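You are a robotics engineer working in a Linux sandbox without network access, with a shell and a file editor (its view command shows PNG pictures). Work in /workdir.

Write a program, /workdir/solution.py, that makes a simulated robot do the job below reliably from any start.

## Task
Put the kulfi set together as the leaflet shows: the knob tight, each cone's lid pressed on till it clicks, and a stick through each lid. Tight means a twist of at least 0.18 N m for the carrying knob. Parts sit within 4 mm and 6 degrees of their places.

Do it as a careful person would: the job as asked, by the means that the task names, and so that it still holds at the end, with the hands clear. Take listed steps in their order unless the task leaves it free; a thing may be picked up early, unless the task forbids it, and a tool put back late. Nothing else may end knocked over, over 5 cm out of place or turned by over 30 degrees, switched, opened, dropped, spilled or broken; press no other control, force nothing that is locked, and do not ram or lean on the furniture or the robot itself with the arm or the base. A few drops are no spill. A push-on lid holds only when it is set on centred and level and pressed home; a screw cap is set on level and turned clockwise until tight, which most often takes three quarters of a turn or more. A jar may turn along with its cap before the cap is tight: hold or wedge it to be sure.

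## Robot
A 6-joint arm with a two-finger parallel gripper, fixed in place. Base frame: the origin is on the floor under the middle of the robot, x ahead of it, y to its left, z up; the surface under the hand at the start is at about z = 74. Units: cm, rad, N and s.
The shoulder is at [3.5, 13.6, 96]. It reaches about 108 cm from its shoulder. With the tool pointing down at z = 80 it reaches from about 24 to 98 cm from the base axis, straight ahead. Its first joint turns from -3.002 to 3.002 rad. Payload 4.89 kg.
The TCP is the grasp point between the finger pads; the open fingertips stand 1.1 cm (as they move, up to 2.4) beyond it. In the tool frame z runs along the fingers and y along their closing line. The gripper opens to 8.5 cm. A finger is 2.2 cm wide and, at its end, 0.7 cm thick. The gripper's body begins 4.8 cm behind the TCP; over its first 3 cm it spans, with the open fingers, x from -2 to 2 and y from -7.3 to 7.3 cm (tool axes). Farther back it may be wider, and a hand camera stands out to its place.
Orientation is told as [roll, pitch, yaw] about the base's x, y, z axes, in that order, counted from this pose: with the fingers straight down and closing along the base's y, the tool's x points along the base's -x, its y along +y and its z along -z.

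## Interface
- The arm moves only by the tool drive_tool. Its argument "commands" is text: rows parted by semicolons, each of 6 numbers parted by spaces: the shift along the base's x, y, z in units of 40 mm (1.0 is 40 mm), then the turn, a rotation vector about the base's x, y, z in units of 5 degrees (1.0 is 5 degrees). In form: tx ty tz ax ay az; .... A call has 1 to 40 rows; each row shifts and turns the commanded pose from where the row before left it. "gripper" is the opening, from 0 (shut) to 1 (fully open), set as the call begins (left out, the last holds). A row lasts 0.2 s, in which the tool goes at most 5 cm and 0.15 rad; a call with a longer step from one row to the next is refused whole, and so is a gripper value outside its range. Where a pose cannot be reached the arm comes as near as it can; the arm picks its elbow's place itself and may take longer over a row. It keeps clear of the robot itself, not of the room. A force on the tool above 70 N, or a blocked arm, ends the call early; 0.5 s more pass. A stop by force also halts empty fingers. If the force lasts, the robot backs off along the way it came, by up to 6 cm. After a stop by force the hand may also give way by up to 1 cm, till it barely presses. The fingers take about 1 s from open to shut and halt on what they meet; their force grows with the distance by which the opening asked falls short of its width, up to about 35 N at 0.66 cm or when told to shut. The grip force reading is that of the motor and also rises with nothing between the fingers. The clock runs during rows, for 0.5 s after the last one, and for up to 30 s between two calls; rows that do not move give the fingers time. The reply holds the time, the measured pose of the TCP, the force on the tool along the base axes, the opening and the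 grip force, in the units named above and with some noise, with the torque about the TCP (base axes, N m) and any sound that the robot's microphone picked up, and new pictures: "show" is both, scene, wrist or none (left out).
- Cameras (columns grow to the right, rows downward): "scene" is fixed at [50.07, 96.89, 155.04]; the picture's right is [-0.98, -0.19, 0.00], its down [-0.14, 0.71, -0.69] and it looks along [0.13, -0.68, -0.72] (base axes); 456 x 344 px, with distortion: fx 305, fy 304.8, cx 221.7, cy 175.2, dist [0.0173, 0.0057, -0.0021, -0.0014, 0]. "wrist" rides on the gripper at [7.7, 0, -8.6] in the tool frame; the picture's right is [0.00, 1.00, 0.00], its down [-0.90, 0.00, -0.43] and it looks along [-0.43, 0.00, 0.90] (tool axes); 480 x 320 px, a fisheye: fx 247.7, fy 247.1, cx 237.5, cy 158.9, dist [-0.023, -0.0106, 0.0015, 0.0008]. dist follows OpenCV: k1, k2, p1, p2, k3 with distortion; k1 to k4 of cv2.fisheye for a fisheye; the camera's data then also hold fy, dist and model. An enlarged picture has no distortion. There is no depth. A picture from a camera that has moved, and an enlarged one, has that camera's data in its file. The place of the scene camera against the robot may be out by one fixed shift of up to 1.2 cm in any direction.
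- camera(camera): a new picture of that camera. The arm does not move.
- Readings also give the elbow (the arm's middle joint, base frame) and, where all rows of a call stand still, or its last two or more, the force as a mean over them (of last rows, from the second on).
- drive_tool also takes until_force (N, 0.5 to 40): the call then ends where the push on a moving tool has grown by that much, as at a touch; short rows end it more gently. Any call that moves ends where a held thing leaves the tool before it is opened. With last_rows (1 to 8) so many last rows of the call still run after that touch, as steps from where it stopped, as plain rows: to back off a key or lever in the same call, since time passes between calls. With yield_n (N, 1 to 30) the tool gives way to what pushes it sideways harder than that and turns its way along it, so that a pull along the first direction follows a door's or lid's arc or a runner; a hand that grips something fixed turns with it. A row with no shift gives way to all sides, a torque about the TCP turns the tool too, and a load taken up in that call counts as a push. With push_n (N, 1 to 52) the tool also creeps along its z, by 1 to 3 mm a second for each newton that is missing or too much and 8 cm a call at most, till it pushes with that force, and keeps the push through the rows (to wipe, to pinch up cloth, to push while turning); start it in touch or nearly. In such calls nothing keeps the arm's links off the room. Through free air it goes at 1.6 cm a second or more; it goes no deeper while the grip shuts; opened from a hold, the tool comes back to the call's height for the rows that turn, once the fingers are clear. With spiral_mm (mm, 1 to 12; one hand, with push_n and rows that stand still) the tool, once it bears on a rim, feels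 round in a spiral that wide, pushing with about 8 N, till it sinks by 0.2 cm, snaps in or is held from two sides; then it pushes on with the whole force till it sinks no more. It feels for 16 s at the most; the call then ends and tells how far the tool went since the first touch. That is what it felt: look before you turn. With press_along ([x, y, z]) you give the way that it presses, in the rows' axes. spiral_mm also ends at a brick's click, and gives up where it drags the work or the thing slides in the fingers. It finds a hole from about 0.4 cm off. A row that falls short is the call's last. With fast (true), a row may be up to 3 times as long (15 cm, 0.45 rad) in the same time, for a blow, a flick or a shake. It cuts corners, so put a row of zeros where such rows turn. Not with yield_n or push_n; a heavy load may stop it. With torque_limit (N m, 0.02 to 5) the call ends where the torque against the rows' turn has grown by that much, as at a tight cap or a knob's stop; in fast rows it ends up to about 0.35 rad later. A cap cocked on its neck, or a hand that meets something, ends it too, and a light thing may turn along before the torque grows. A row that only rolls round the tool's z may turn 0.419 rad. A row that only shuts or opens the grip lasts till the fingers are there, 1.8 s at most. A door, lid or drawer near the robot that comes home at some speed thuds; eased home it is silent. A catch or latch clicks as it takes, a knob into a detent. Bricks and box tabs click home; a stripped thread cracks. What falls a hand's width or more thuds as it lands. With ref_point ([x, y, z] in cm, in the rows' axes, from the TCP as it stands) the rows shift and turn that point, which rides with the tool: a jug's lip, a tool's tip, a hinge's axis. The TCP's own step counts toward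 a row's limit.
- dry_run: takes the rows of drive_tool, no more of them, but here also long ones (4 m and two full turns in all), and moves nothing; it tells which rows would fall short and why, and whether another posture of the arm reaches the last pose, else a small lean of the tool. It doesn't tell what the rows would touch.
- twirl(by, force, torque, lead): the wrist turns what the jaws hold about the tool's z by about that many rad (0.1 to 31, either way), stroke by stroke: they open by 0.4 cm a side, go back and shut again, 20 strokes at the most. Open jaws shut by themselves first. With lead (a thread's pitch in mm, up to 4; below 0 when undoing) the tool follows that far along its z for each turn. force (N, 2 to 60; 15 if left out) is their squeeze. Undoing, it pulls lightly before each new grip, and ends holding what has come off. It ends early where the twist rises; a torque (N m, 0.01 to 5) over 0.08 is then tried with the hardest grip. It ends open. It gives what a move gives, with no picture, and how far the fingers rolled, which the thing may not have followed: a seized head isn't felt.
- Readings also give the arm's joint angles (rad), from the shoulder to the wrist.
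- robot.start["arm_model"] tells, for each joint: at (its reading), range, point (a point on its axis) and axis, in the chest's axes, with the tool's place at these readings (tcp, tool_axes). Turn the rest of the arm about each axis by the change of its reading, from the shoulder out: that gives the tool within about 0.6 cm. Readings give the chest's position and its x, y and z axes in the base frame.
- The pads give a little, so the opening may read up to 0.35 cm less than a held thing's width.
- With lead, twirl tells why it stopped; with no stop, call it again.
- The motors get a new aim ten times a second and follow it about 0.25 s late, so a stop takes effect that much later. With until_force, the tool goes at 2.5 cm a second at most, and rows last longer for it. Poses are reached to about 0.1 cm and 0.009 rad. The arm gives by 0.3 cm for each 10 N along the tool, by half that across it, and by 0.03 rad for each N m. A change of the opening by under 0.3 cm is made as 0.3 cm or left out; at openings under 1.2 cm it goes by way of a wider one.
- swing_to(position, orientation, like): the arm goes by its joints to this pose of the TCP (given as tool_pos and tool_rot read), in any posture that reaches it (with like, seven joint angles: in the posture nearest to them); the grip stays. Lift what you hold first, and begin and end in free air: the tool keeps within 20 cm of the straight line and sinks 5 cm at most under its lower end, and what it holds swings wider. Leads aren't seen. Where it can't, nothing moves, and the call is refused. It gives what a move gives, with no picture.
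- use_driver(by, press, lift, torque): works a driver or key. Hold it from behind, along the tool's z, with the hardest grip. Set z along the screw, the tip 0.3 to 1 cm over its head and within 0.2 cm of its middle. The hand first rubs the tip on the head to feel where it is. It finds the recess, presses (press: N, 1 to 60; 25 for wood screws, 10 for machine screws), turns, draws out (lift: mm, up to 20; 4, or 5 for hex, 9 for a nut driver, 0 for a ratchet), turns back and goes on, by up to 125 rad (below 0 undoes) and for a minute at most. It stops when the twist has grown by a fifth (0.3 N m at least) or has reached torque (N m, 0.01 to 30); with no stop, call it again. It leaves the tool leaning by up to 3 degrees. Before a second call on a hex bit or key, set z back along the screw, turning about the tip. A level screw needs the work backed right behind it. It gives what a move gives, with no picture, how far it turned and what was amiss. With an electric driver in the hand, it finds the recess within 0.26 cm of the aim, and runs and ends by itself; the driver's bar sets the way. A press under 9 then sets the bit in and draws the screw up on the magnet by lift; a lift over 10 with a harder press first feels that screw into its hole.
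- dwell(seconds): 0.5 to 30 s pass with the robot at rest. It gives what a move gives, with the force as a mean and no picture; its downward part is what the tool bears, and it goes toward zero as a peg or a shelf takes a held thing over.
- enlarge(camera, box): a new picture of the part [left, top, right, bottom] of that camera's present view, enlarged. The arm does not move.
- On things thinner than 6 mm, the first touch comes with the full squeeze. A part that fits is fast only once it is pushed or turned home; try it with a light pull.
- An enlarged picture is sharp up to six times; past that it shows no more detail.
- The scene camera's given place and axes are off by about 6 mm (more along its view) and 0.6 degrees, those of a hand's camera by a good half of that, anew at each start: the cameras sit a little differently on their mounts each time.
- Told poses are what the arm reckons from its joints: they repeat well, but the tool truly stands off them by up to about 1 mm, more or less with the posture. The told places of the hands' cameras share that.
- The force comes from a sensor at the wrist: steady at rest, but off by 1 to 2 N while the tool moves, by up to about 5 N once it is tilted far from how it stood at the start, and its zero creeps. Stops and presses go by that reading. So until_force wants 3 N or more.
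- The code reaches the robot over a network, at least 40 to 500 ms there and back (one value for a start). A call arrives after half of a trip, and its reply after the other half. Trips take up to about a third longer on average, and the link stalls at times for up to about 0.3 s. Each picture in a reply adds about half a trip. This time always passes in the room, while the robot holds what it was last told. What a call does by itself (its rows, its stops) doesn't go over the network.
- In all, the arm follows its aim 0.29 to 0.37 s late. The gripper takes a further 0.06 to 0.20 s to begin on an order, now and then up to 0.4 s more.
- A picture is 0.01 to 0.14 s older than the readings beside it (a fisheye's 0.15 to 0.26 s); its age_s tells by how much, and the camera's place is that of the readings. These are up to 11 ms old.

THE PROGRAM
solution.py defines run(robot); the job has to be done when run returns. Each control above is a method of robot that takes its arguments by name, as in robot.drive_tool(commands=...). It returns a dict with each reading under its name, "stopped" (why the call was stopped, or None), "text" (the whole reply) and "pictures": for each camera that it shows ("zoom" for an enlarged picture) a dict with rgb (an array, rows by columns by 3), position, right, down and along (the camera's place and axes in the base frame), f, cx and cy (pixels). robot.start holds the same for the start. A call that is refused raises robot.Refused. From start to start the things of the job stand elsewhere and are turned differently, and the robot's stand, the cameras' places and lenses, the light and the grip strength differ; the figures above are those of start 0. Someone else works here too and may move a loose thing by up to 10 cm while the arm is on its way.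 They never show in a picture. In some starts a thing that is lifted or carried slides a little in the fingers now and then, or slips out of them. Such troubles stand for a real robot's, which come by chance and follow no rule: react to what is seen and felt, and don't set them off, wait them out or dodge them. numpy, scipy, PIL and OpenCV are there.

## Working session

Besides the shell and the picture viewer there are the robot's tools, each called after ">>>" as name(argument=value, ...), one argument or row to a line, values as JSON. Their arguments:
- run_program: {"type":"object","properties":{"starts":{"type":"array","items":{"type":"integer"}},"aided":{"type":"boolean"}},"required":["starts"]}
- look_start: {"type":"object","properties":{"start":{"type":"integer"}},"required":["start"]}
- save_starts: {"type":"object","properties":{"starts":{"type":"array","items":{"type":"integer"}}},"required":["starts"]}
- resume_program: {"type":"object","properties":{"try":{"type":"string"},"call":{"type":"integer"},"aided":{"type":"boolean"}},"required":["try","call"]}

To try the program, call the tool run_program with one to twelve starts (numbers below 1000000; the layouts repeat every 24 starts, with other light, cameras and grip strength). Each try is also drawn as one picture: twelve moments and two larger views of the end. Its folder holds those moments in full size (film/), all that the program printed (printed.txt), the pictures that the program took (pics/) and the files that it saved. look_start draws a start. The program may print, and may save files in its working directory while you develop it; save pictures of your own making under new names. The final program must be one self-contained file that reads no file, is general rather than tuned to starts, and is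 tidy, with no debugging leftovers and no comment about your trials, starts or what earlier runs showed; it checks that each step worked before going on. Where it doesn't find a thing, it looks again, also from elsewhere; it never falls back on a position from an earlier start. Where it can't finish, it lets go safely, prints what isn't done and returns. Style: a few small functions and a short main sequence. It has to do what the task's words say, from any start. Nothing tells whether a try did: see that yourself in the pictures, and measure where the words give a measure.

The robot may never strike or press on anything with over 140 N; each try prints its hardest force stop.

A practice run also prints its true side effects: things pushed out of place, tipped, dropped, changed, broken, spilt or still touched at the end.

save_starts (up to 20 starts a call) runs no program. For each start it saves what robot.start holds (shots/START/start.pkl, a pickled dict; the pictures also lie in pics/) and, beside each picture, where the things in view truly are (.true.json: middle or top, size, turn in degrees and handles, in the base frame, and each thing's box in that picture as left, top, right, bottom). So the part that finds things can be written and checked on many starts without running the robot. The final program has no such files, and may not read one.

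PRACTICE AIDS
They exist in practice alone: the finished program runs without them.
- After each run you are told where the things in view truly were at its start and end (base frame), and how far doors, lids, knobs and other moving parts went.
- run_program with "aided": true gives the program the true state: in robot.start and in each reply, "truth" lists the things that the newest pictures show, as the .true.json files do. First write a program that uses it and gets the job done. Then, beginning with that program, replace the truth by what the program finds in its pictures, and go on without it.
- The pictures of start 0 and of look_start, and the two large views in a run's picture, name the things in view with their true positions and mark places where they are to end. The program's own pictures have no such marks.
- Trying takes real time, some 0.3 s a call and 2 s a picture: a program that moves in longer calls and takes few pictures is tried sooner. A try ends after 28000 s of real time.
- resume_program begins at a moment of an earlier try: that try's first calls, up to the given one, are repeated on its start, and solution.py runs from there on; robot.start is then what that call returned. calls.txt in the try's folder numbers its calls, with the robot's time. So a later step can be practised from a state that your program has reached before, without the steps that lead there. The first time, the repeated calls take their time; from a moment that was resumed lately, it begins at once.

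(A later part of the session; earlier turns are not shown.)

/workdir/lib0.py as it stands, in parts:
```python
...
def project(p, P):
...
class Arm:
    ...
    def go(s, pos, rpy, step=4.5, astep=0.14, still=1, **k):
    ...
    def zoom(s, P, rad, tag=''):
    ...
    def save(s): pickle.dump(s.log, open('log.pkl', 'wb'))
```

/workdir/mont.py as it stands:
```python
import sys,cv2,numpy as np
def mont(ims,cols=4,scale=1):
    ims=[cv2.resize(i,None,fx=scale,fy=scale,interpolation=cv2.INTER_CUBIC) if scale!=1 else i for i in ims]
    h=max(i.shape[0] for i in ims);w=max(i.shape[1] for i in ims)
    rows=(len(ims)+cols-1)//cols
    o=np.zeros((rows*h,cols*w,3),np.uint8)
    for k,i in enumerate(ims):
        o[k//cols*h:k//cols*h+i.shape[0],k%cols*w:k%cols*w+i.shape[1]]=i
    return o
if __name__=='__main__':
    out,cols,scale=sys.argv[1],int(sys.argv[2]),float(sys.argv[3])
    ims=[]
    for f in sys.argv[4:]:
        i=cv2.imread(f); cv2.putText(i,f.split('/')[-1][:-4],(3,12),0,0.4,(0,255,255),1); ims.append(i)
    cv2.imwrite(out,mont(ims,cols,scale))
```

>>> run_program(
  starts=[24,25,26,27,28,29,30,31,32,33,34,35],
  aided=true,
)

```text
start 24: the program ran to its end; ended at 20 s after 7 calls; force stops 0; side effects: none; picture: runs/006_start24/film.png
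truly, at the start (base frame, cm): carrier base middle [53.9, 18.4, 79.1], turned -26.0 degrees; cone rack middle [55.6, 46.0, 77.9], turned 57.0 degrees; kulfi cone middle [90.2, 13.7, 78.1], turned 38.0 degrees; bamboo stick middle [87.5, 39.2, 81.5], turned -80.0 degrees; kulfi cone middle [96.6, -6.9, 78.1], turned 161.0 degrees; bamboo stick middle [88.2, 35.2, 81.5], turned -80.0 degrees; kulfi cone middle [68.0, -4.9, 78.1], turned -83.0 degrees; bamboo stick middle [88.9, 31.3, 81.5], turned -80.0 degrees; kulfi cone middle [64.4, -19.4, 78.1], turned -141.0 degrees; bamboo stick middle [91.2, 40.2, 81.5], turned -80.0 degrees; kulfi cone middle [81.2, 32.7, 78.1], turned 102.0 degrees; bamboo stick middle [92.0, 35.8, 81.5], turned -80.0 degrees; kulfi cone middle [74.1, -23.6, 78.1], turned -57.0 degrees; bamboo stick middle [92.5, 32.3, 81.5], turned -80.0 degrees; carrying knob middle [55.3, 68.1, 75.5], turned 107.0 degrees; cone lid middle [56.1, -5.2, 75.0], turned 153.0 degrees
truly, at the end (base frame, cm): carrier base middle [53.9, 18.4, 79.1], turned -26.0 degrees; cone rack middle [55.6, 46.0, 77.9], turned 57.0 degrees; kulfi cone middle [90.2, 13.7, 78.1], turned 38.0 degrees; bamboo stick middle [87.5, 39.2, 81.5], turned -80.0 degrees; kulfi cone middle [96.6, -6.9, 78.1], turned 161.0 degrees; bamboo stick middle [88.2, 35.2, 81.5], turned -80.0 degrees; kulfi cone middle [68.0, -4.9, 78.1], turned -83.0 degrees; bamboo stick middle [88.9, 31.3, 81.5], turned -80.0 degrees; kulfi cone middle [64.4, -19.4, 78.1], turned -141.0 degrees; bamboo stick middle [91.2, 40.2, 81.5], turned -80.0 degrees; kulfi cone middle [81.2, 32.7, 78.1], turned 102.0 degrees; bamboo stick middle [92.0, 35.8, 81.5], turned -80.0 degrees; kulfi cone middle [74.1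, -23.6, 78.1], turned -57.0 degrees; bamboo stick middle [92.5, 32.3, 81.5], turned -80.0 degrees; carrying knob middle [55.3, 68.1, 75.5], turned 107.0 degrees; cone lid middle [56.1, -5.2, 75.0], turned 153.0 degrees

start 25: the program ran to its end; ended at 19 s after 7 calls; force stops 0; side effects: none; picture: runs/006_start25/film.png
truly, at the start (base frame, cm): carrier base middle [62.7, 28.2, 79.1], turned -88.0 degrees; cone rack middle [56.8, 57.6, 77.9], turned -3.0 degrees; kulfi cone middle [71.5, 10.7, 78.1], turned -5.0 degrees; bamboo stick middle [79.5, 50.5, 81.5], turned -119.0 degrees; kulfi cone middle [78.3, 3.1, 78.1], turned -171.0 degrees; bamboo stick middle [77.5, 47.0, 81.5], turned -119.0 degrees; kulfi cone middle [86.7, -2.9, 78.1], turned 33.0 degrees; bamboo stick middle [75.6, 43.5, 81.5], turned -119.0 degrees; kulfi cone middle [77.4, 30.4, 78.1], turned 27.0 degrees; bamboo stick middle [83.0, 49.0, 81.5], turned -119.0 degrees; kulfi cone middle [83.0, 19.5, 78.1], turned -100.0 degrees; bamboo stick middle [80.8, 45.2, 81.5], turned -119.0 degrees; kulfi cone middle [69.6, -17.8, 78.1], turned -33.0 degrees; bamboo stick middle [79.1, 42.0, 81.5], turned -119.0 degrees; carrying knob middle [49.3, 43.2, 75.5], turned -167.0 degrees; cone lid middle [54.9, -13.2, 75.0], turned 99.0 degrees
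truly, at the end (base frame, cm): carrier base middle [62.7, 28.2, 79.1], turned -88.0 degrees; kulfi cone middle [71.5, 10.7, 78.1], turned -5.0 degrees; bamboo stick middle [79.5, 50.5, 81.5], turned -119.0 degrees; kulfi cone middle [78.3, 3.1, 78.1], turned -171.0 degrees; bamboo stick middle [77.5, 47.0, 81.5], turned -119.0 degrees; kulfi cone middle [86.7, -2.9, 78.1], turned 33.0 degrees; bamboo stick middle [75.6, 43.5, 81.5], turned -119.0 degrees; kulfi cone middle [77.4, 30.4, 78.1], turned 27.0 degrees; bamboo stick middle [83.0, 49.0, 81.5], turned -119.0 degrees; kulfi cone middle [83.0, 19.5, 78.1], turned -100.0 degrees; bamboo stick middle [80.8, 45.2, 81.5], turned -119.0 degrees; kulfi cone middle [69.6, -17.8, 78.1], turned -33.0 degrees; bamboo stick middle [79.1, 42.0, 81.5], turned -119.0 degrees; cone lid middle [54.9, -13.2, 75.0], turned 99.0 degrees; cone lid middle [43.3, 1.2, 75.0], turned -18.0 degrees; cone lid middle [55.8, 12.0, 75.0], turned 108.0 degrees

start 26: the program ran to its end; ended at 16 s after 7 calls; force stops 0; side effects: none; picture: runs/006_start26/film.png
truly, at the start (base frame, cm): carrier base middle [45.8, 31.1, 79.1], turned 176.0 degrees; cone rack middle [64.4, 54.7, 77.9], turned 88.0 degrees; kulfi cone middle [88.9, -2.0, 78.1], turned -80.0 degrees; bamboo stick middle [80.9, 53.9, 81.5], turned -95.0 degrees; kulfi cone middle [70.2, 1.3, 78.1], turned 150.0 degrees; bamboo stick middle [80.6, 49.9, 81.5], turned -95.0 degrees; kulfi cone middle [85.9, 26.4, 78.1], turned 90.0 degrees; bamboo stick middle [80.2, 45.9, 81.5], turned -95.0 degrees; kulfi cone middle [67.7, 20.7, 78.1], turned 74.0 degrees; bamboo stick middle [84.7, 54.0, 81.5], turned -95.0 degrees; kulfi cone middle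 [76.1, 24.7, 78.1], turned -12.0 degrees; bamboo stick middle [84.4, 49.5, 81.5], turned -95.0 degrees; kulfi cone middle [78.9, 4.9, 78.1], turned -118.0 degrees; bamboo stick middle [84.1, 46.0, 81.5], turned -95.0 degrees; carrying knob middle [52.6, 52.6, 75.5], turned 146.0 degrees; cone lid middle [59.7, -14.1, 75.0], turned 124.0 degrees
truly, at the end (base frame, cm): carrier base middle [45.8, 31.1, 79.1], turned 176.0 degrees; cone rack middle [64.4, 54.7, 77.9], turned 88.0 degrees; kulfi cone middle [88.9, -2.0, 78.1], turned -80.0 degrees; bamboo stick middle [80.9, 53.9, 81.5], turned -95.0 degrees; kulfi cone middle [70.2, 1.3, 78.1], turned 150.0 degrees; bamboo stick middle [80.6, 49.9, 81.5], turned -95.0 degrees; kulfi cone middle [85.9, 26.4, 78.1], turned 90.0 degrees; bamboo stick middle [80.2, 45.9, 81.5], turned -95.0 degrees; kulfi cone middle [67.7, 20.7, 78.1], turned 74.0 degrees; bamboo stick middle [84.7, 54.0, 81.5], turned -95.0 degrees; kulfi cone middle [76.1, 24.7, 78.1], turned -12.0 degrees; bamboo stick middle [84.4, 49.5, 81.5], turned -95.0 degrees; kulfi cone middle [78.9, 4.9, 78.1], turned -118.0 degrees; bamboo stick middle [84.1, 46.0, 81.5], turned -95.0 degrees; carrying knob middle [52.6, 52.6, 75.5], turned 146.0 degrees; cone lid middle [59.7, -14.1, 75.0], turned 124.0 degrees

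start 27: the program ran to its end; ended at 19 s after 7 calls; force stops 0; side effects: none; picture: runs/006_start27/film.png
truly, at the start (base frame, cm): carrier base middle [66.4, 17.2, 79.1], turned 88.0 degrees; cone rack middle [56.0, 45.0, 77.9], turned -95.0 degrees; kulfi cone middle [75.1, 33.6, 78.1], turned -117.0 degrees; bamboo stick middle [71.7, 57.3, 81.5], turned -97.0 degrees; kulfi cone middle [45.6, 1.1, 78.1], turned -115.0 degrees; bamboo stick middle [71.2, 53.3, 81.5], turned -97.0 degrees; kulfi cone middle [38.0, -8.4, 78.1], turned -58.0 degrees; bamboo stick middle [70.7, 49.3, 81.5], turned -97.0 degrees; kulfi cone middle [67.0, -21.2, 78.1], turned 71.0 degrees; bamboo stick middle [75.5, 57.2, 81.5], turned -97.0 degrees; kulfi cone middle [52.2, 12.7, 78.1], turned 128.0 degrees; bamboo stick middle [75.0, 52.8, 81.5], turned -97.0 degrees; kulfi cone middle [85.4, -5.1, 78.1], turned 38.0 degrees; bamboo stick middle [74.6, 49.3, 81.5], turned -97.0 degrees; carrying knob middle [81.8, 63.9, 75.5], turned 60.0 degrees; cone lid middle [58.8, -3.5, 75.0], turned -64.0 degrees
truly, at the end (base frame, cm): carrier base middle [66.4, 17.2, 79.1], turned 88.0 degrees; cone rack middle [56.0, 45.0, 77.9], turned -95.0 degrees; kulfi cone middle [75.1, 33.6, 78.1], turned -117.0 degrees; bamboo stick middle [71.7, 57.3, 81.5], turned -97.0 degrees; kulfi cone middle [45.6, 1.1, 78.1], turned -115.0 degrees; bamboo stick middle [71.2, 53.3, 81.5], turned -97.0 degrees; kulfi cone middle [38.0, -8.4, 78.1], turned -58.0 degrees; bamboo stick middle [70.7, 49.3, 81.5], turned -97.0 degrees; kulfi cone middle [67.0, -21.2, 78.1], turned 71.0 degrees; bamboo stick middle [75.5, 57.2, 81.5], turned -97.0 degrees; kulfi cone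 middle [52.2, 12.7, 78.1], turned 128.0 degrees; bamboo stick middle [75.0, 52.8, 81.5], turned -97.0 degrees; kulfi cone middle [85.4, -5.1, 78.1], turned 38.0 degrees; bamboo stick middle [74.6, 49.3, 81.5], turned -97.0 degrees; carrying knob middle [81.8, 63.9, 75.5], turned 60.0 degrees; cone lid middle [58.8, -3.5, 75.0], turned -64.0 degrees

start 28: the program ran to its end; ended at 16 s after 7 calls; force stops 0; side effects: none; picture: runs/006_start28/film.png
truly, at the start (base frame, cm): carrier base middle [82.2, 28.3, 79.1], turned -97.0 degrees; cone rack middle [57.6, 49.9, 77.9], turned 36.0 degrees; kulfi cone middle [66.9, 15.2, 78.1], turned -92.0 degrees; bamboo stick middle [85.4, 53.7, 81.5], turned -111.0 degrees; kulfi cone middle [54.6, -9.8, 78.1], turned 106.0 degrees; bamboo stick middle [84.0, 50.0, 81.5], turned -111.0 degrees; kulfi cone middle [83.6, -16.3, 78.1], turned -170.0 degrees; bamboo stick middle [82.6, 46.3, 81.5], turned -111.0 degrees; kulfi cone middle [76.3, 4.1, 78.1], turned 179.0 degrees; bamboo stick middle [89.1, 52.8, 81.5], turned -111.0 degrees; kulfi cone middle [72.3, -3.7, 78.1], turned 116.0 degrees; bamboo stick middle [87.5, 48.7, 81.5], turned -111.0 degrees; kulfi cone middle [72.4, -12.1, 78.1], turned -48.0 degrees; bamboo stick middle [86.3, 45.3, 81.5], turned -111.0 degrees; carrying knob middle [65.6, 69.6, 75.5], turned -146.0 degrees; cone lid middle [44.2, 5.4, 75.0], turned 65.0 degrees
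truly, at the end (base frame, cm): carrier base middle [82.2, 28.3, 79.1], turned -97.0 degrees; cone rack middle [57.6, 49.9, 77.9], turned 36.0 degrees; kulfi cone middle [66.9, 15.2, 78.1], turned -92.0 degrees; bamboo stick middle [85.4, 53.7, 81.5], turned -111.0 degrees; kulfi cone middle [54.6, -9.8, 78.1], turned 106.0 degrees; bamboo stick middle [84.0, 50.0, 81.5], turned -111.0 degrees; kulfi cone middle [83.6, -16.3, 78.1], turned -170.0 degrees; bamboo stick middle [82.6, 46.3, 81.5], turned -111.0 degrees; kulfi cone middle [76.3, 4.1, 78.1], turned 179.0 degrees; bamboo stick middle [89.1, 52.8, 81.5], turned -111.0 degrees; kulfi cone middle [72.3, -3.7, 78.1], turned 116.0 degrees; bamboo stick middle [87.5, 48.7, 81.5], turned -111.0 degrees; kulfi cone middle [72.4, -12.1, 78.1], turned -48.0 degrees; bamboo stick middle [86.3, 45.3, 81.5], turned -111.0 degrees; carrying knob middle [65.6, 69.6, 75.5], turned -146.0 degrees; cone lid middle [44.2, 5.4, 75.0], turned 65.0 degrees

start 29: the program ran to its end; ended at 18 s after 7 calls; force stops 0; side effects: none; picture: runs/006_start29/film.png
truly, at the start (base frame, cm): carrier base middle [66.7, 12.8, 79.1], turned -85.0 degrees; cone rack middle [53.9, 40.8, 77.9], turned 141.0 degrees; kulfi cone middle [41.3, -10.5, 78.1], turned -104.0 degrees; bamboo stick middle [76.8, 43.9, 81.5], turned -81.0 degrees; kulfi cone middle [50.9, 5.3, 78.1], turned -146.0 degrees; bamboo stick middle [77.5, 39.9, 81.5], turned -81.0 degrees; kulfi cone middle [77.6, -5.7, 78.1], turned -23.0 degrees; bamboo stick middle [78.1, 36.0, 81.5], turned -81.0 degrees; kulfi cone middle [81.2, -17.4, 78.1], turned 142.0 degrees; bamboo stick middle [80.5, 44.9, 81.5], turned -81.0 degrees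; kulfi cone middle [85.2, 3.6, 78.1], turned -72.0 degrees; bamboo stick middle [81.2, 40.5, 81.5], turned -81.0 degrees; kulfi cone middle [89.2, -7.2, 78.1], turned -89.0 degrees; bamboo stick middle [81.8, 37.0, 81.5], turned -81.0 degrees; carrying knob middle [68.1, 57.1, 75.5], turned 62.0 degrees; cone lid middle [39.0, 3.2, 75.0], turned 139.0 degrees
truly, at the end (base frame, cm): carrier base middle [66.7, 12.8, 79.1], turned -85.0 degrees; cone rack middle [53.9, 40.8, 77.9], turned 141.0 degrees; kulfi cone middle [41.3, -10.5, 78.1], turned -104.0 degrees; bamboo stick middle [76.8, 43.9, 81.5], turned -81.0 degrees; kulfi cone middle [50.9, 5.3, 78.1], turned -146.0 degrees; bamboo stick middle [77.5, 39.9, 81.5], turned -81.0 degrees; kulfi cone middle [77.6, -5.7, 78.1], turned -23.0 degrees; bamboo stick middle [78.1, 36.0, 81.5], turned -81.0 degrees; kulfi cone middle [81.2, -17.4, 78.1], turned 142.0 degrees; bamboo stick middle [80.5, 44.9, 81.5], turned -81.0 degrees; kulfi cone middle [85.2, 3.6, 78.1], turned -72.0 degrees; bamboo stick middle [81.2, 40.5, 81.5], turned -81.0 degrees; kulfi cone middle [89.2, -7.2, 78.1], turned -89.0 degrees; bamboo stick middle [81.8, 37.0, 81.5], turned -81.0 degrees; carrying knob middle [68.1, 57.1, 75.5], turned 62.0 degrees; cone lid middle [39.0, 3.2, 75.0], turned 139.0 degrees

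start 30: the program ran to its end; ended at 19 s after 7 calls; force stops 0; side effects: none; picture: runs/006_start30/film.png
truly, at the start (base frame, cm): carrier base middle [77.1, 17.7, 79.1], turned -88.0 degrees; cone rack middle [62.4, 48.0, 77.9], turned -30.0 degrees; kulfi cone middle [96.3, 27.8, 78.1], turned 176.0 degrees; bamboo stick middle [80.8, 39.9, 81.5], turned -58.0 degrees; kulfi cone middle [56.0, -3.2, 78.1], turned -25.0 degrees; bamboo stick middle [82.9, 36.5, 81.5], turned -58.0 degrees; kulfi cone middle [67.4, -25.8, 78.1], turned 43.0 degrees; bamboo stick middle [85.0, 33.1, 81.5], turned -58.0 degrees; kulfi cone middle [96.4, 4.8, 78.1], turned 82.0 degrees; bamboo stick middle [83.8, 42.2, 81.5], turned -58.0 degrees; kulfi cone middle [70.2, -8.7, 78.1], turned 120.0 degrees; bamboo stick middle [86.1, 38.5, 81.5], turned -58.0 degrees; kulfi cone middle [78.0, -7.8, 78.1], turned -172.0 degrees; bamboo stick middle [88.0, 35.5, 81.5], turned -58.0 degrees; carrying knob middle [94.5, 47.7, 75.5], turned 35.0 degrees; cone lid middle [59.5, 15.0, 75.0], turned -87.0 degrees
truly, at the end (base frame, cm): carrier base middle [77.1, 17.7, 79.1], turned -88.0 degrees; cone rack middle [62.4, 48.0, 77.9], turned -30.0 degrees; kulfi cone middle [96.3, 27.8, 78.1], turned 176.0 degrees; bamboo stick middle [80.8, 39.9, 81.5], turned -58.0 degrees; kulfi cone middle [56.0, -3.2, 78.1], turned -25.0 degrees; bamboo stick middle [82.9, 36.5, 81.5], turned -58.0 degrees; kulfi cone middle [67.4, -25.8, 78.1], turned 43.0 degrees; bamboo stick middle [85.0, 33.1, 81.5], turned -58.0 degrees; kulfi cone middle [96.4, 4.8, 78.1], turned 82.0 degrees; bamboo stick middle [83.8, 42.2, 81.5], turned -58.0 degrees; kulfi cone middle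 [70.2, -8.7, 78.1], turned 120.0 degrees; bamboo stick middle [86.1, 38.5, 81.5], turned -58.0 degrees; kulfi cone middle [78.0, -7.8, 78.1], turned -172.0 degrees; bamboo stick middle [88.0, 35.5, 81.5], turned -58.0 degrees; carrying knob middle [94.5, 47.7, 75.5], turned 35.0 degrees; cone lid middle [59.5, 15.0, 75.0], turned -87.0 degrees

start 31: the program ran to its end; ended at 16 s after 7 calls; force stops 0; side effects: none; picture: runs/006_start31/film.png
truly, at the start (base frame, cm): carrier base middle [62.3, 24.3, 79.1], turned 9.0 degrees; cone rack middle [56.5, 47.4, 77.9], turned -92.0 degrees; kulfi cone middle [69.0, -20.4, 78.1], turned 124.0 degrees; bamboo stick middle [80.6, 51.6, 81.5], turned -77.0 degrees; kulfi cone middle [79.5, 21.3, 78.1], turned -11.0 degrees; bamboo stick middle [81.5, 47.7, 81.5], turned -77.0 degrees; kulfi cone middle [40.2, 4.1, 78.1], turned -145.0 degrees; bamboo stick middle [82.4, 43.8, 81.5], turned -77.0 degrees; kulfi cone middle [68.9, -0.6, 78.1], turned 97.0 degrees; bamboo stick middle [84.2, 52.9, 81.5], turned -77.0 degrees; kulfi cone middle [57.5, -8.8, 78.1], turned 123.0 degrees; bamboo stick middle [85.2, 48.6, 81.5], turned -77.0 degrees; kulfi cone middle [85.0, -13.9, 78.1], turned 29.0 degrees; bamboo stick middle [86.0, 45.1, 81.5], turned -77.0 degrees; carrying knob middle [70.1, 50.2, 75.5], turned 70.0 degrees; cone lid middle [52.4, 7.7, 75.0], turned 33.0 degrees
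truly, at the end (base frame, cm): carrier base middle [62.3, 24.3, 79.1], turned 9.0 degrees; cone rack middle [56.5, 47.4, 77.9], turned -92.0 degrees; kulfi cone middle [69.0, -20.4, 78.1], turned 124.0 degrees; bamboo stick middle [80.6, 51.6, 81.5], turned -77.0 degrees; kulfi cone middle [79.5, 21.3, 78.1], turned -11.0 degrees; bamboo stick middle [81.5, 47.7, 81.5], turned -77.0 degrees; kulfi cone middle [40.2, 4.1, 78.1], turned -145.0 degrees; bamboo stick middle [82.4, 43.8, 81.5], turned -77.0 degrees; kulfi cone middle [68.9, -0.6, 78.1], turned 97.0 degrees; bamboo stick middle [84.2, 52.9, 81.5], turned -77.0 degrees; kulfi cone middle [57.5, -8.8, 78.1], turned 123.0 degrees; bamboo stick middle [85.2, 48.6, 81.5], turned -77.0 degrees; kulfi cone middle [85.0, -13.9, 78.1], turned 29.0 degrees; bamboo stick middle [86.0, 45.1, 81.5], turned -77.0 degrees; carrying knob middle [70.1, 50.2, 75.5], turned 70.0 degrees; cone lid middle [52.4, 7.7, 75.0], turned 33.0 degrees

start 32: the program ran to its end; ended at 16 s after 7 calls; force stops 0; side effects: none; picture: runs/006_start32/film.png
truly, at the start (base frame, cm): carrier base middle [64.6, 13.8, 79.1], turned -81.0 degrees; cone rack middle [52.1, 47.5, 77.9], turned 162.0 degrees; kulfi cone middle [62.7, -7.2, 78.1], turned 159.0 degrees; bamboo stick middle [71.4, 46.2, 81.5], turned -93.0 degrees; kulfi cone middle [74.3, -7.5, 78.1], turned 86.0 degrees; bamboo stick middle [71.2, 42.2, 81.5], turned -93.0 degrees; kulfi cone middle [77.4, -23.3, 78.1], turned 95.0 degrees; bamboo stick middle [71.1, 38.2, 81.5], turned -93.0 degrees; kulfi cone middle [83.8, 28.2, 78.1], turned 1.0 degrees; bamboo stick middle [75.2, 46.4, 81.5], turned -93.0 degrees; kulfi cone middle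 [83.0, 18.7, 78.1], turned 152.0 degrees; bamboo stick middle [75.0, 42.0, 81.5], turned -93.0 degrees; kulfi cone middle [85.8, -25.1, 78.1], turned 164.0 degrees; bamboo stick middle [74.9, 38.4, 81.5], turned -93.0 degrees; carrying knob middle [85.6, 35.9, 75.5], turned -133.0 degrees; cone lid middle [82.9, 5.5, 75.0], turned -103.0 degrees
truly, at the end (base frame, cm): carrier base middle [64.6, 13.8, 79.1], turned -81.0 degrees; cone rack middle [52.1, 47.5, 77.9], turned 162.0 degrees; kulfi cone middle [62.7, -7.2, 78.1], turned 159.0 degrees; bamboo stick middle [71.4, 46.2, 81.5], turned -93.0 degrees; kulfi cone middle [74.3, -7.5, 78.1], turned 86.0 degrees; bamboo stick middle [71.2, 42.2, 81.5], turned -93.0 degrees; kulfi cone middle [77.4, -23.3, 78.1], turned 95.0 degrees; bamboo stick middle [71.1, 38.2, 81.5], turned -93.0 degrees; kulfi cone middle [83.8, 28.2, 78.1], turned 1.0 degrees; bamboo stick middle [75.2, 46.4, 81.5], turned -93.0 degrees; kulfi cone middle [83.0, 18.7, 78.1], turned 152.0 degrees; bamboo stick middle [75.0, 42.0, 81.5], turned -93.0 degrees; kulfi cone middle [85.8, -25.1, 78.1], turned 164.0 degrees; bamboo stick middle [74.9, 38.4, 81.5], turned -93.0 degrees; carrying knob middle [85.6, 35.9, 75.5], turned -133.0 degrees; cone lid middle [82.9, 5.5, 75.0], turned -103.0 degrees

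start 33: the program ran to its end; ended at 20 s after 7 calls; force stops 0; side effects: none; picture: runs/006_start33/film.png
truly, at the start (base frame, cm): carrier base middle [81.9, 23.1, 79.1], turned 180.0 degrees; cone rack middle [52.7, 39.0, 77.9], turned 16.0 degrees; kulfi cone middle [64.4, 9.6, 78.1], turned -167.0 degrees; bamboo stick middle [85.6, 44.2, 81.5], turned -77.0 degrees; kulfi cone middle [55.7, 6.7, 78.1], turned -135.0 degrees; bamboo stick middle [86.5, 40.3, 81.5], turned -77.0 degrees; kulfi cone middle [81.9, -30.2, 78.1], turned 37.0 degrees; bamboo stick middle [87.4, 36.4, 81.5], turned -77.0 degrees; kulfi cone middle [63.2, -7.3, 78.1], turned 176.0 degrees; bamboo stick middle [89.2, 45.5, 81.5], turned -77.0 degrees; kulfi cone middle [74.1, 9.0, 78.1], turned -132.0 degrees; bamboo stick middle [90.2, 41.2, 81.5], turned -77.0 degrees; kulfi cone middle [95.9, -10.8, 78.1], turned -90.0 degrees; bamboo stick middle [91.0, 37.7, 81.5], turned -77.0 degrees; carrying knob middle [62.0, 60.3, 75.5], turned -77.0 degrees; cone lid middle [82.8, -5.9, 75.0], turned -32.0 degrees
truly, at the end (base frame, cm): carrier base middle [81.9, 23.1, 79.1], turned 180.0 degrees; cone rack middle [52.7, 39.0, 77.9], turned 16.0 degrees; kulfi cone middle [64.4, 9.6, 78.1], turned -167.0 degrees; bamboo stick middle [85.6, 44.2, 81.5], turned -77.0 degrees; kulfi cone middle [55.7, 6.7, 78.1], turned -135.0 degrees; bamboo stick middle [86.5, 40.3, 81.5], turned -77.0 degrees; kulfi cone middle [81.9, -30.2, 78.1], turned 37.0 degrees; bamboo stick middle [87.4, 36.4, 81.5], turned -77.0 degrees; kulfi cone middle [63.2, -7.3, 78.1], turned 176.0 degrees; bamboo stick middle [89.2, 45.5, 81.5], turned -77.0 degrees; kulfi cone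 middle [74.1, 9.0, 78.1], turned -132.0 degrees; bamboo stick middle [90.2, 41.2, 81.5], turned -77.0 degrees; kulfi cone middle [95.9, -10.8, 78.1], turned -90.0 degrees; bamboo stick middle [91.0, 37.7, 81.5], turned -77.0 degrees; carrying knob middle [62.0, 60.3, 75.5], turned -77.0 degrees; cone lid middle [82.8, -5.9, 75.0], turned -32.0 degrees

start 34: the program ran to its end; ended at 16 s after 7 calls; force stops 0; side effects: none; picture: runs/006_start34/film.png
truly, at the start (base frame, cm): carrier base middle [68.3, 23.5, 79.1], turned -82.0 degrees; cone rack middle [65.2, 49.5, 77.9], turned -69.0 degrees; kulfi cone middle [84.8, 33.0, 78.1], turned -117.0 degrees; bamboo stick middle [81.3, 50.3, 81.5], turned -97.0 degrees; kulfi cone middle [51.5, 0.1, 78.1], turned -128.0 degrees; bamboo stick middle [80.9, 46.3, 81.5], turned -97.0 degrees; kulfi cone middle [92.2, 12.3, 78.1], turned 14.0 degrees; bamboo stick middle [80.4, 42.3, 81.5], turned -97.0 degrees; kulfi cone middle [94.6, 33.4, 78.1], turned 60.0 degrees; bamboo stick middle [85.2, 50.3, 81.5], turned -97.0 degrees; kulfi cone middle [87.3, -4.8, 78.1], turned -58.0 degrees; bamboo stick middle [84.6, 45.9, 81.5], turned -97.0 degrees; kulfi cone middle [93.8, 5.0, 78.1], turned 30.0 degrees; bamboo stick middle [84.2, 42.3, 81.5], turned -97.0 degrees; carrying knob middle [93.2, 52.3, 75.5], turned 91.0 degrees; cone lid middle [68.9, 2.1, 75.0], turned 18.0 degrees
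truly, at the end (base frame, cm): carrier base middle [68.3, 23.5, 79.1], turned -82.0 degrees; cone rack middle [65.2, 49.5, 77.9], turned -69.0 degrees; kulfi cone middle [84.8, 33.0, 78.1], turned -117.0 degrees; bamboo stick middle [81.3, 50.3, 81.5], turned -97.0 degrees; kulfi cone middle [51.5, 0.1, 78.1], turned -128.0 degrees; bamboo stick middle [80.9, 46.3, 81.5], turned -97.0 degrees; kulfi cone middle [92.2, 12.3, 78.1], turned 14.0 degrees; bamboo stick middle [80.4, 42.3, 81.5], turned -97.0 degrees; kulfi cone middle [94.6, 33.4, 78.1], turned 60.0 degrees; bamboo stick middle [85.2, 50.3, 81.5], turned -97.0 degrees; kulfi cone middle [87.3, -4.8, 78.1], turned -58.0 degrees; bamboo stick middle [84.6, 45.9, 81.5], turned -97.0 degrees; kulfi cone middle [93.8, 5.0, 78.1], turned 30.0 degrees; bamboo stick middle [84.2, 42.3, 81.5], turned -97.0 degrees; carrying knob middle [93.2, 52.3, 75.5], turned 91.0 degrees; cone lid middle [68.9, 2.1, 75.0], turned 18.0 degrees

start 35: the program ran to its end; ended at 19 s after 7 calls; force stops 0; side effects: none; picture: runs/006_start35/film.png
truly, at the start (base frame, cm): carrier base middle [60.9, 17.9, 79.1], turned 40.0 degrees; cone rack middle [56.9, 44.2, 77.9], turned -22.0 degrees; kulfi cone middle [63.1, -24.1, 78.1], turned -25.0 degrees; bamboo stick middle [80.9, 41.7, 81.5], turned -79.0 degrees; kulfi cone middle [86.2, -0.7, 78.1], turned 81.0 degrees; bamboo stick middle [81.6, 37.8, 81.5], turned -79.0 degrees; kulfi cone middle [57.7, -5.7, 78.1], turned 12.0 degrees; bamboo stick middle [82.4, 33.9, 81.5], turned -79.0 degrees; kulfi cone middle [80.1, 14.7, 78.1], turned -80.0 degrees; bamboo stick middle [84.5, 42.8, 81.5], turned -79.0 degrees; kulfi cone middle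 [70.7, 0.1, 78.1], turned 16.0 degrees; bamboo stick middle [85.3, 38.5, 81.5], turned -79.0 degrees; kulfi cone middle [74.8, -28.1, 78.1], turned -68.0 degrees; bamboo stick middle [86.0, 35.0, 81.5], turned -79.0 degrees; carrying knob middle [87.2, 51.6, 75.5], turned -127.0 degrees; cone lid middle [74.5, -14.7, 75.0], turned 85.0 degrees
truly, at the end (base frame, cm): carrier base middle [60.9, 17.9, 79.1], turned 40.0 degrees; cone rack middle [56.9, 44.2, 77.9], turned -22.0 degrees; kulfi cone middle [63.1, -24.1, 78.1], turned -25.0 degrees; bamboo stick middle [80.9, 41.7, 81.5], turned -79.0 degrees; kulfi cone middle [86.2, -0.7, 78.1], turned 81.0 degrees; bamboo stick middle [81.6, 37.8, 81.5], turned -79.0 degrees; kulfi cone middle [57.7, -5.7, 78.1], turned 12.0 degrees; bamboo stick middle [82.4, 33.9, 81.5], turned -79.0 degrees; kulfi cone middle [80.1, 14.7, 78.1], turned -80.0 degrees; bamboo stick middle [84.5, 42.8, 81.5], turned -79.0 degrees; kulfi cone middle [70.7, 0.1, 78.1], turned 16.0 degrees; bamboo stick middle [85.3, 38.5, 81.5], turned -79.0 degrees; kulfi cone middle [74.8, -28.1, 78.1], turned -68.0 degrees; bamboo stick middle [86.0, 35.0, 81.5], turned -79.0 degrees; carrying knob middle [87.2, 51.6, 75.5], turned -127.0 degrees; cone lid middle [74.5, -14.7, 75.0], turned 85.0 degrees
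```

```bash
cd /workdir; python3 -c "
import pickle,cv2
from mont import mont
ims=[]
for s in (30,34,35):
    D=pickle.load(open(f'runs/006_start{s}/log.pkl','rb'))
    print(D['start']['pictures']['wrist']['f'],D['start']['pictures']['wrist']['dist'],D['start']['pictures']['scene']['position'],[l['q'] for l in D['log']][3])
    ims+=[D['log'][k]['pic']['rgb'][...,::-1] for k in (1,3,4,5)]
cv2.imwrite('v/a.png',mont(ims,4))
"
```

```text
247.7 [-0.023  -0.0106  0.0015  0.0008] [ 36.47 -36.31 163.39] [0.621, 0.586, 0.0, 1.016, 1.772, 1.543, -0.183]
247.7 [-0.023  -0.0106  0.0015  0.0008] [ -4.34  84.57 180.39] [0.621, 0.586, 0.0, 1.019, 1.777, 1.541, -0.18]
247.7 [-0.023  -0.0106  0.0015  0.0008] [ 34.52  89.73 139.58] [0.62, 0.586, 0.0, 1.014, 1.773, 1.538, -0.18]
```

View /workdir/v/a.png

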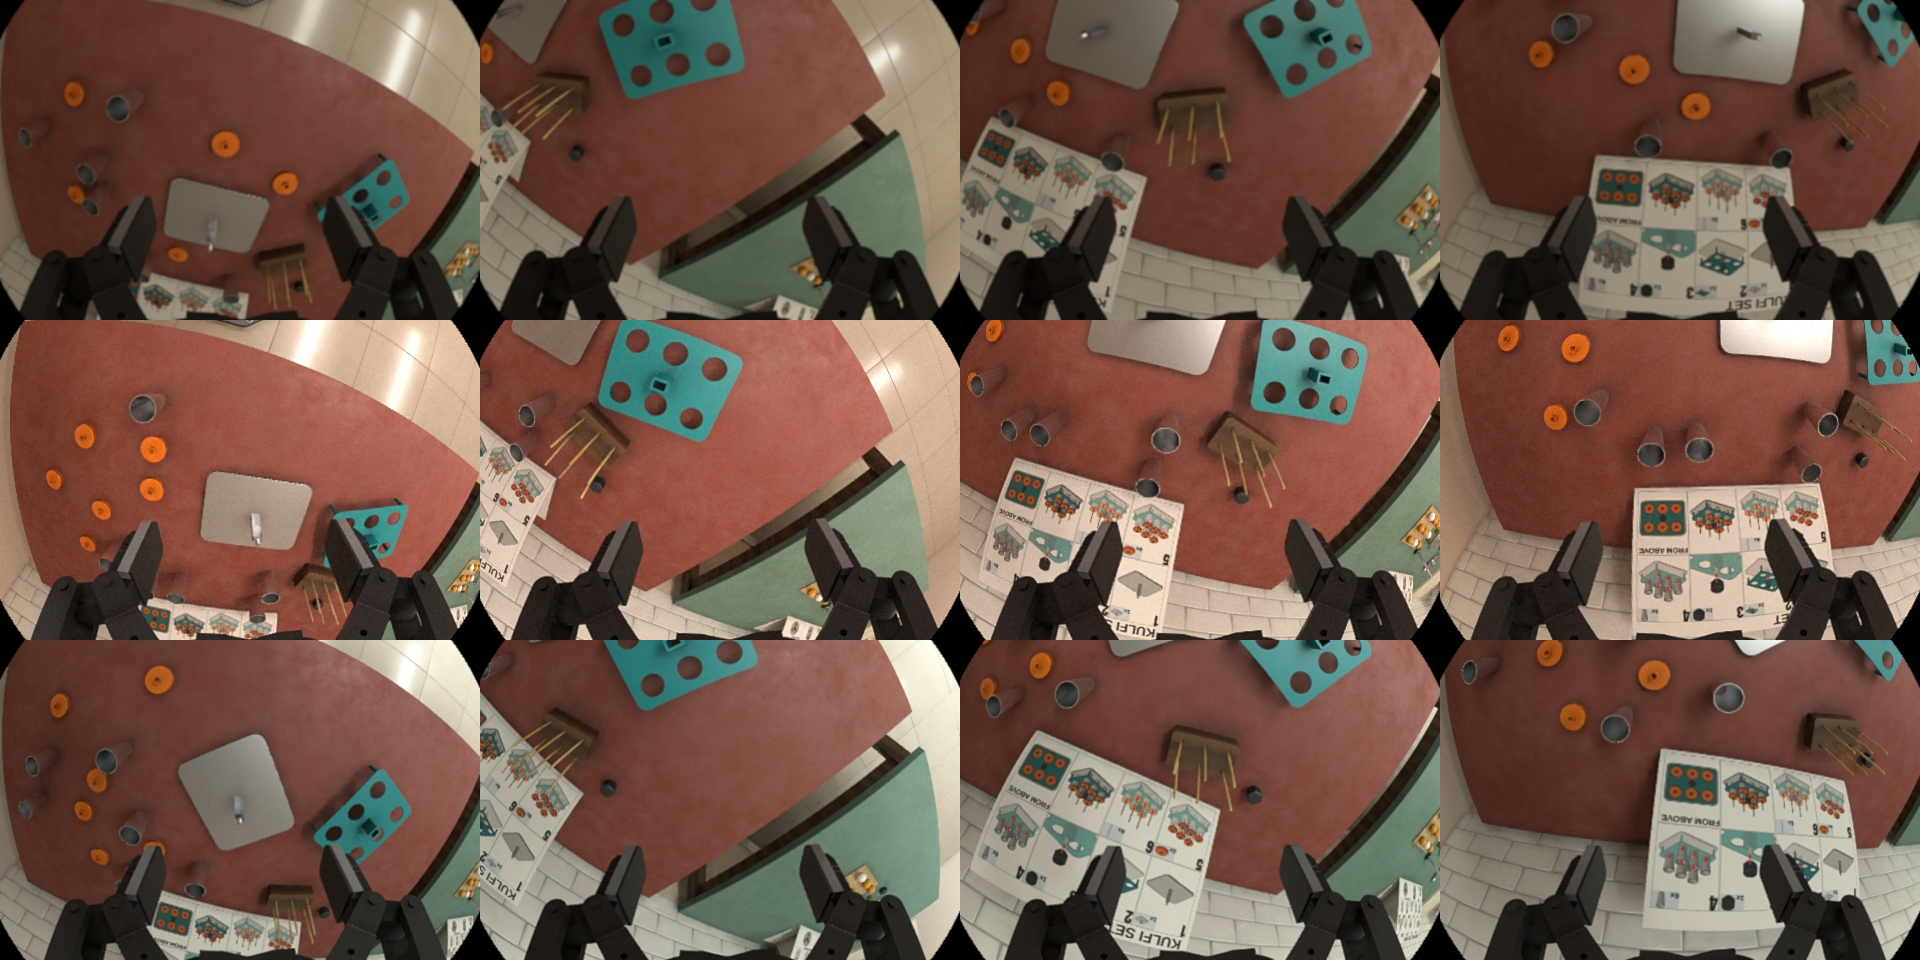

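```bash
cd /workdir; cat > e3.py <<'E'
def run(robot):
    a = Arm(robot); a.verbose = True
    T = robot.start['truth']
    def get(n, near=None):
        l = [t for t in robot.camera(camera='wrist')['truth'] if t['name'] == n]
        if near is not None: l.sort(key=lambda t: np.hypot(*(np.array(t['centre'][:2]) - near[:2])))
        return l[0]
    def txt(r): print('   ', ' | '.join(l for l in r['text'].split('\n') if not l.startswith(('joint', 'elbow', 'chest'))))
    def sync(r):
        a.r = r; a.pos = np.array(r['tool_pos']); a.rot = Rot.from_euler('xyz', r['tool_rot']); txt(r)
    def here(dz): return a.pos + [0, 0, dz]
    def scene(P, rad):
        p = robot.start['pictures']['scene']; c = project(p, P); h = rad * p['f'] / np.linalg.norm(np.array(P) - p['position'])
        o = robot.enlarge(camera='scene', box=[int(max(0, c[0]-h)), int(max(0, c[1]-h)), int(min(456, c[0]+h)), int(min(344, c[1]+h))])
        a.log.append(dict(tag='scene', pic=o['pictures']['zoom'], tool_pos=a.r['tool_pos'], tool_rot=a.r['tool_rot'], q=a.r['joint angles']))
    for w in (0, 2.8, 4.3, 6, 8.5):
        a.go([40, 32, 78], [0, 0, 0], gripper=w / 8.5, still=5)
        txt(a.go([40, 32, 74.5], [0, 0, 0], step=0.15, until_force=4))
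    a.go([40, 32, 95], [0, 0, 0])
    for y in (0, 1.57, -1.57):
        a.go([62, 2, 92], [0, 0, y], gripper=0.55, still=4); scene([62, 2, 100], 16)
    a.go([56.8, 57.6, 95], [0, 0, 0], gripper=0.5); a.go([56.8, 57.6, 87], [0, 0, 0])
    t = get('cone rack'); x, y, _ = t['centre']; yaw = np.radians(t['yaw'])
    a.go([x, y, 87], [0, 0, yaw]); a.go([x, y, 81.4], [0, 0, yaw], step=2)
    a.go([x, y, 81.4], [0, 0, yaw], gripper=0, still=5)
    a.go([x, y, 95], [0, 0, yaw], step=3, still=3, show='wrist')
    yaw = np.radians(-88)
    a.go([62.68, 28.27, 95], [0, 0, yaw], step=3, show='wrist')
    a.go([62.68, 28.27, 89], [0, 0, yaw], step=3, show='wrist'); scene([62.7, 28.2, 82], 14)
    txt(a.go([62.68, 28.27, 81.5], [0, 0, yaw], step=0.4, until_force=5, show='wrist'))
    a.go(here(0), [0, 0, yaw], gripper=0.5, still=4)
    a.go(here(10), [0, 0, yaw]); scene([62.7, 28.2, 82], 8); a.zoom([62.7, 28.2, 83], 3, 'seated')
    a.go([49.3, 43.2, 92], [0, 0, 0.7], gripper=0.6); a.go([49.3, 43.2, 83], [0, 0, 0.7])
    t = get('carrying knob'); x, y, _ = t['centre']; yaw = np.radians(t['yaw'] + 180)
    yaw = np.radians(13 + 90)
    a.go([x, y, 83], [0, 0, yaw]); a.go([x, y, 77.2], [0, 0, yaw], step=2)
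    a.go([x, y, 77.2], [0, 0, yaw], gripper=0, still=5)
    a.go([x, y, 90], [0, 0, yaw], step=3, still=3); a.zoom([x, y, 88.3], 3, 'knob held'); scene([x, y, 88.3], 5)
    a.go([62.68, 28.27, 90], [0, 0, yaw], step=3); a.zoom([62.68, 28.27, 86], 4, 'knob over')
    txt(a.go([62.68, 28.27, 85.5], [0, 0, yaw], step=0.2, until_force=4)); scene([62.7, 28.2, 85], 5)
    for k in range(3):
        r = robot.twirl(by=31, lead=1.25, torque=0.25); sync(r); scene([62.7, 28.2, 85], 5)
    a.go(here(10), a.rot.as_euler('xyz'), gripper=0.7); scene([62.7, 28.2, 82], 8)
    a.save()
E
cat lib0.py e3.py > solution.py
```

```text
(no output)
```

>>> run_program(
  starts=[1],
  aided=true,
)

```text
start 1: the program ran to its end; ended at 258 s after 53 calls; force stops 0; side effects: none; picture: runs/007_start1/film.png
truly, at the start (base frame, cm): carrier base middle [62.7, 28.2, 79.1], turned -88.0 degrees; cone rack middle [56.8, 57.6, 77.9], turned -3.0 degrees; kulfi cone middle [71.5, 10.7, 78.1], turned -5.0 degrees; bamboo stick middle [79.5, 50.5, 81.5], turned -119.0 degrees; kulfi cone middle [78.3, 3.1, 78.1], turned -171.0 degrees; bamboo stick middle [77.5, 47.0, 81.5], turned -119.0 degrees; kulfi cone middle [86.7, -2.9, 78.1], turned 33.0 degrees; bamboo stick middle [75.6, 43.5, 81.5], turned -119.0 degrees; kulfi cone middle [77.4, 30.4, 78.1], turned 27.0 degrees; bamboo stick middle [83.0, 49.0, 81.5], turned -119.0 degrees; kulfi cone middle [83.0, 19.5, 78.1], turned -100.0 degrees; bamboo stick middle [80.8, 45.2, 81.5], turned -119.0 degrees; kulfi cone middle [69.6, -17.8, 78.1], turned -33.0 degrees; bamboo stick middle [79.1, 42.0, 81.5], turned -119.0 degrees; carrying knob middle [49.3, 43.2, 75.5], turned -167.0 degrees; cone lid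 middle [54.9, -13.2, 75.0], turned 99.0 degrees
truly, at the end (base frame, cm): carrier base middle [62.7, 28.2, 79.1], turned -88.0 degrees; cone rack middle [62.6, 28.2, 78.9], turned -88.0 degrees; kulfi cone middle [71.5, 10.7, 78.1], turned -5.0 degrees; bamboo stick middle [79.5, 50.5, 81.5], turned -119.0 degrees; kulfi cone middle [78.3, 3.1, 78.1], turned -171.0 degrees; bamboo stick middle [77.5, 47.0, 81.5], turned -119.0 degrees; kulfi cone middle [86.7, -2.9, 78.1], turned 33.0 degrees; bamboo stick middle [75.6, 43.5, 81.5], turned -119.0 degrees; kulfi cone middle [77.4, 30.4, 78.1], turned 27.0 degrees; bamboo stick middle [83.0, 49.0, 81.5], turned -119.0 degrees; kulfi cone middle [83.0, 19.5, 78.1], turned -100.0 degrees; bamboo stick middle [80.8, 45.2, 81.5], turned -119.0 degrees; kulfi cone middle [69.6, -17.8, 78.1], turned -33.0 degrees; bamboo stick middle [79.1, 42.0, 81.5], turned -119.0 degrees; carrying knob middle [62.7, 28.2, 84.4], turned 179.0 degrees; cone lid middle [54.9, -13.2, 75.0], turned 99.0 degrees
0.  0.  0.7] -> [49.26, 43.2, 92.1] [-0.005, 0.003, 0.697] [0.3, -0.4, 0.5] [0.05, 0.04, 0.0] 5.12 0.0 None
[49.3 43.2 83. ] [0.  0.  0.7] -> [49.29, 43.19, 83.06] [-0.006, 0.003, 0.695] [-0.7, -0.2, 0.4] [0.03, -0.07, 0.01] 5.12 0.0 None
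[49.3 43.2 83. ] [0.    0.    1.798] -> [49.29, 43.2, 83.08] [-0.004, 0.003, 1.796] [0.1, -0.1, 0.1] [0.0, 0.03, 0.01] 5.12 0.0 None
[49.3 43.2 77.2] [0.    0.    1.798] -> [49.27, 43.2, 77.31] [-0.003, 0.004, 1.794] [-0.4, -0.3, 0.6] [0.05, -0.03, 0.01] 5.12 0.0 None
[49.3 43.2 77.2] [0.    0.    1.798] -> [49.26, 43.2, 77.33] [-0.003, 0.004, 1.794] [-0.2, -0.3, 0.4] [0.05, 0.0, 0.0] 3.08 31.3 None
[49.3 43.2 90. ] [0.    0.    1.798] -> [49.26, 43.2, 90.12] [-0.003, 0.004, 1.794] [-0.4, 0.1, -0.9] [-0.02, -0.05, -0.02] 3.08 32.0 None
[62.68 28.27 90.  ] [0.    0.    1.798] -> [62.63, 28.23, 90.08] [-0.003, 0.004, 1.794] [-0.5, 0.4, -0.1] [-0.06, -0.06, 0.0] 3.08 31.5 None
[62.68 28.27 85.5 ] [0.    0.    1.798] -> [62.66, 28.3, 86.96] [-0.003, 0.004, 1.794] [-0.5, -0.4, 0.1] [0.04, -0.05, -0.01] 3.08 31.9 stopped in row 18: the force on the tool changed by as much as was asked; the commanded pose now lies on the row's line, as far along as the tool got
    time_s: 94.8 | tool_pos: [62.66, 28.3, 86.96] | tool_rot: [-0.003, 0.004, 1.794] | ft_force: [-0.5, -0.4, 0.1] | torque: [0.04, -0.05, -0.01] | width: 3.08 | gripper_force: 31.9 | stopped in row 18: the force on the tool changed by as much as was asked; the commanded pose now lies on the row's line, as far along as the tool got
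    time_s: 163.8 | tool_pos: [62.73, 28.29, 86.76] | tool_rot: [-0.012, -0.009, -2.393] | ft_force: [0.0, 0.1, -0.3] | mean force: [-0.19, 0.07, -0.51] | torque: [-0.01, 0.0, 0.0] | width: 4.6 | gripper_force: 0.0 | fingers rolled: 19.897 | strokes: 7
    time_s: 229.6 | tool_pos: [62.65, 28.32, 86.48] | tool_rot: [-0.002, 0.0, -2.382] | ft_force: [-0.3, -0.7, -0.4] | mean force: [0.01, -0.71, -0.48] | torque: [0.09, -0.03, 0.0] | width: 4.68 | gripper_force: 0.1 | fingers rolled: 15.708 | strokes: 6
    time_s: 256.1 | tool_pos: [62.68, 28.27, 86.49] | tool_rot: [0.0, 0.0, -0.794] | ft_force: [-0.7, 0.0, 0.0] | mean force: [-0.55, 0.1, -0.2] | torque: [-0.01, -0.06, 0.0] | width: 4.6 | gripper_force: 0.1 | fingers rolled: 2.234 | strokes: 3 | stopped: the twist at the wrist rose to the torque asked for
[62.68 28.27 96.49] [ 0.     0.    -0.794] -> [62.65, 28.26, 96.46] [0.0, -0.002, -0.794] [-0.2, 0.2, -1.1] [-0.05, 0.0, -0.01] 6.01 0.1 None
```

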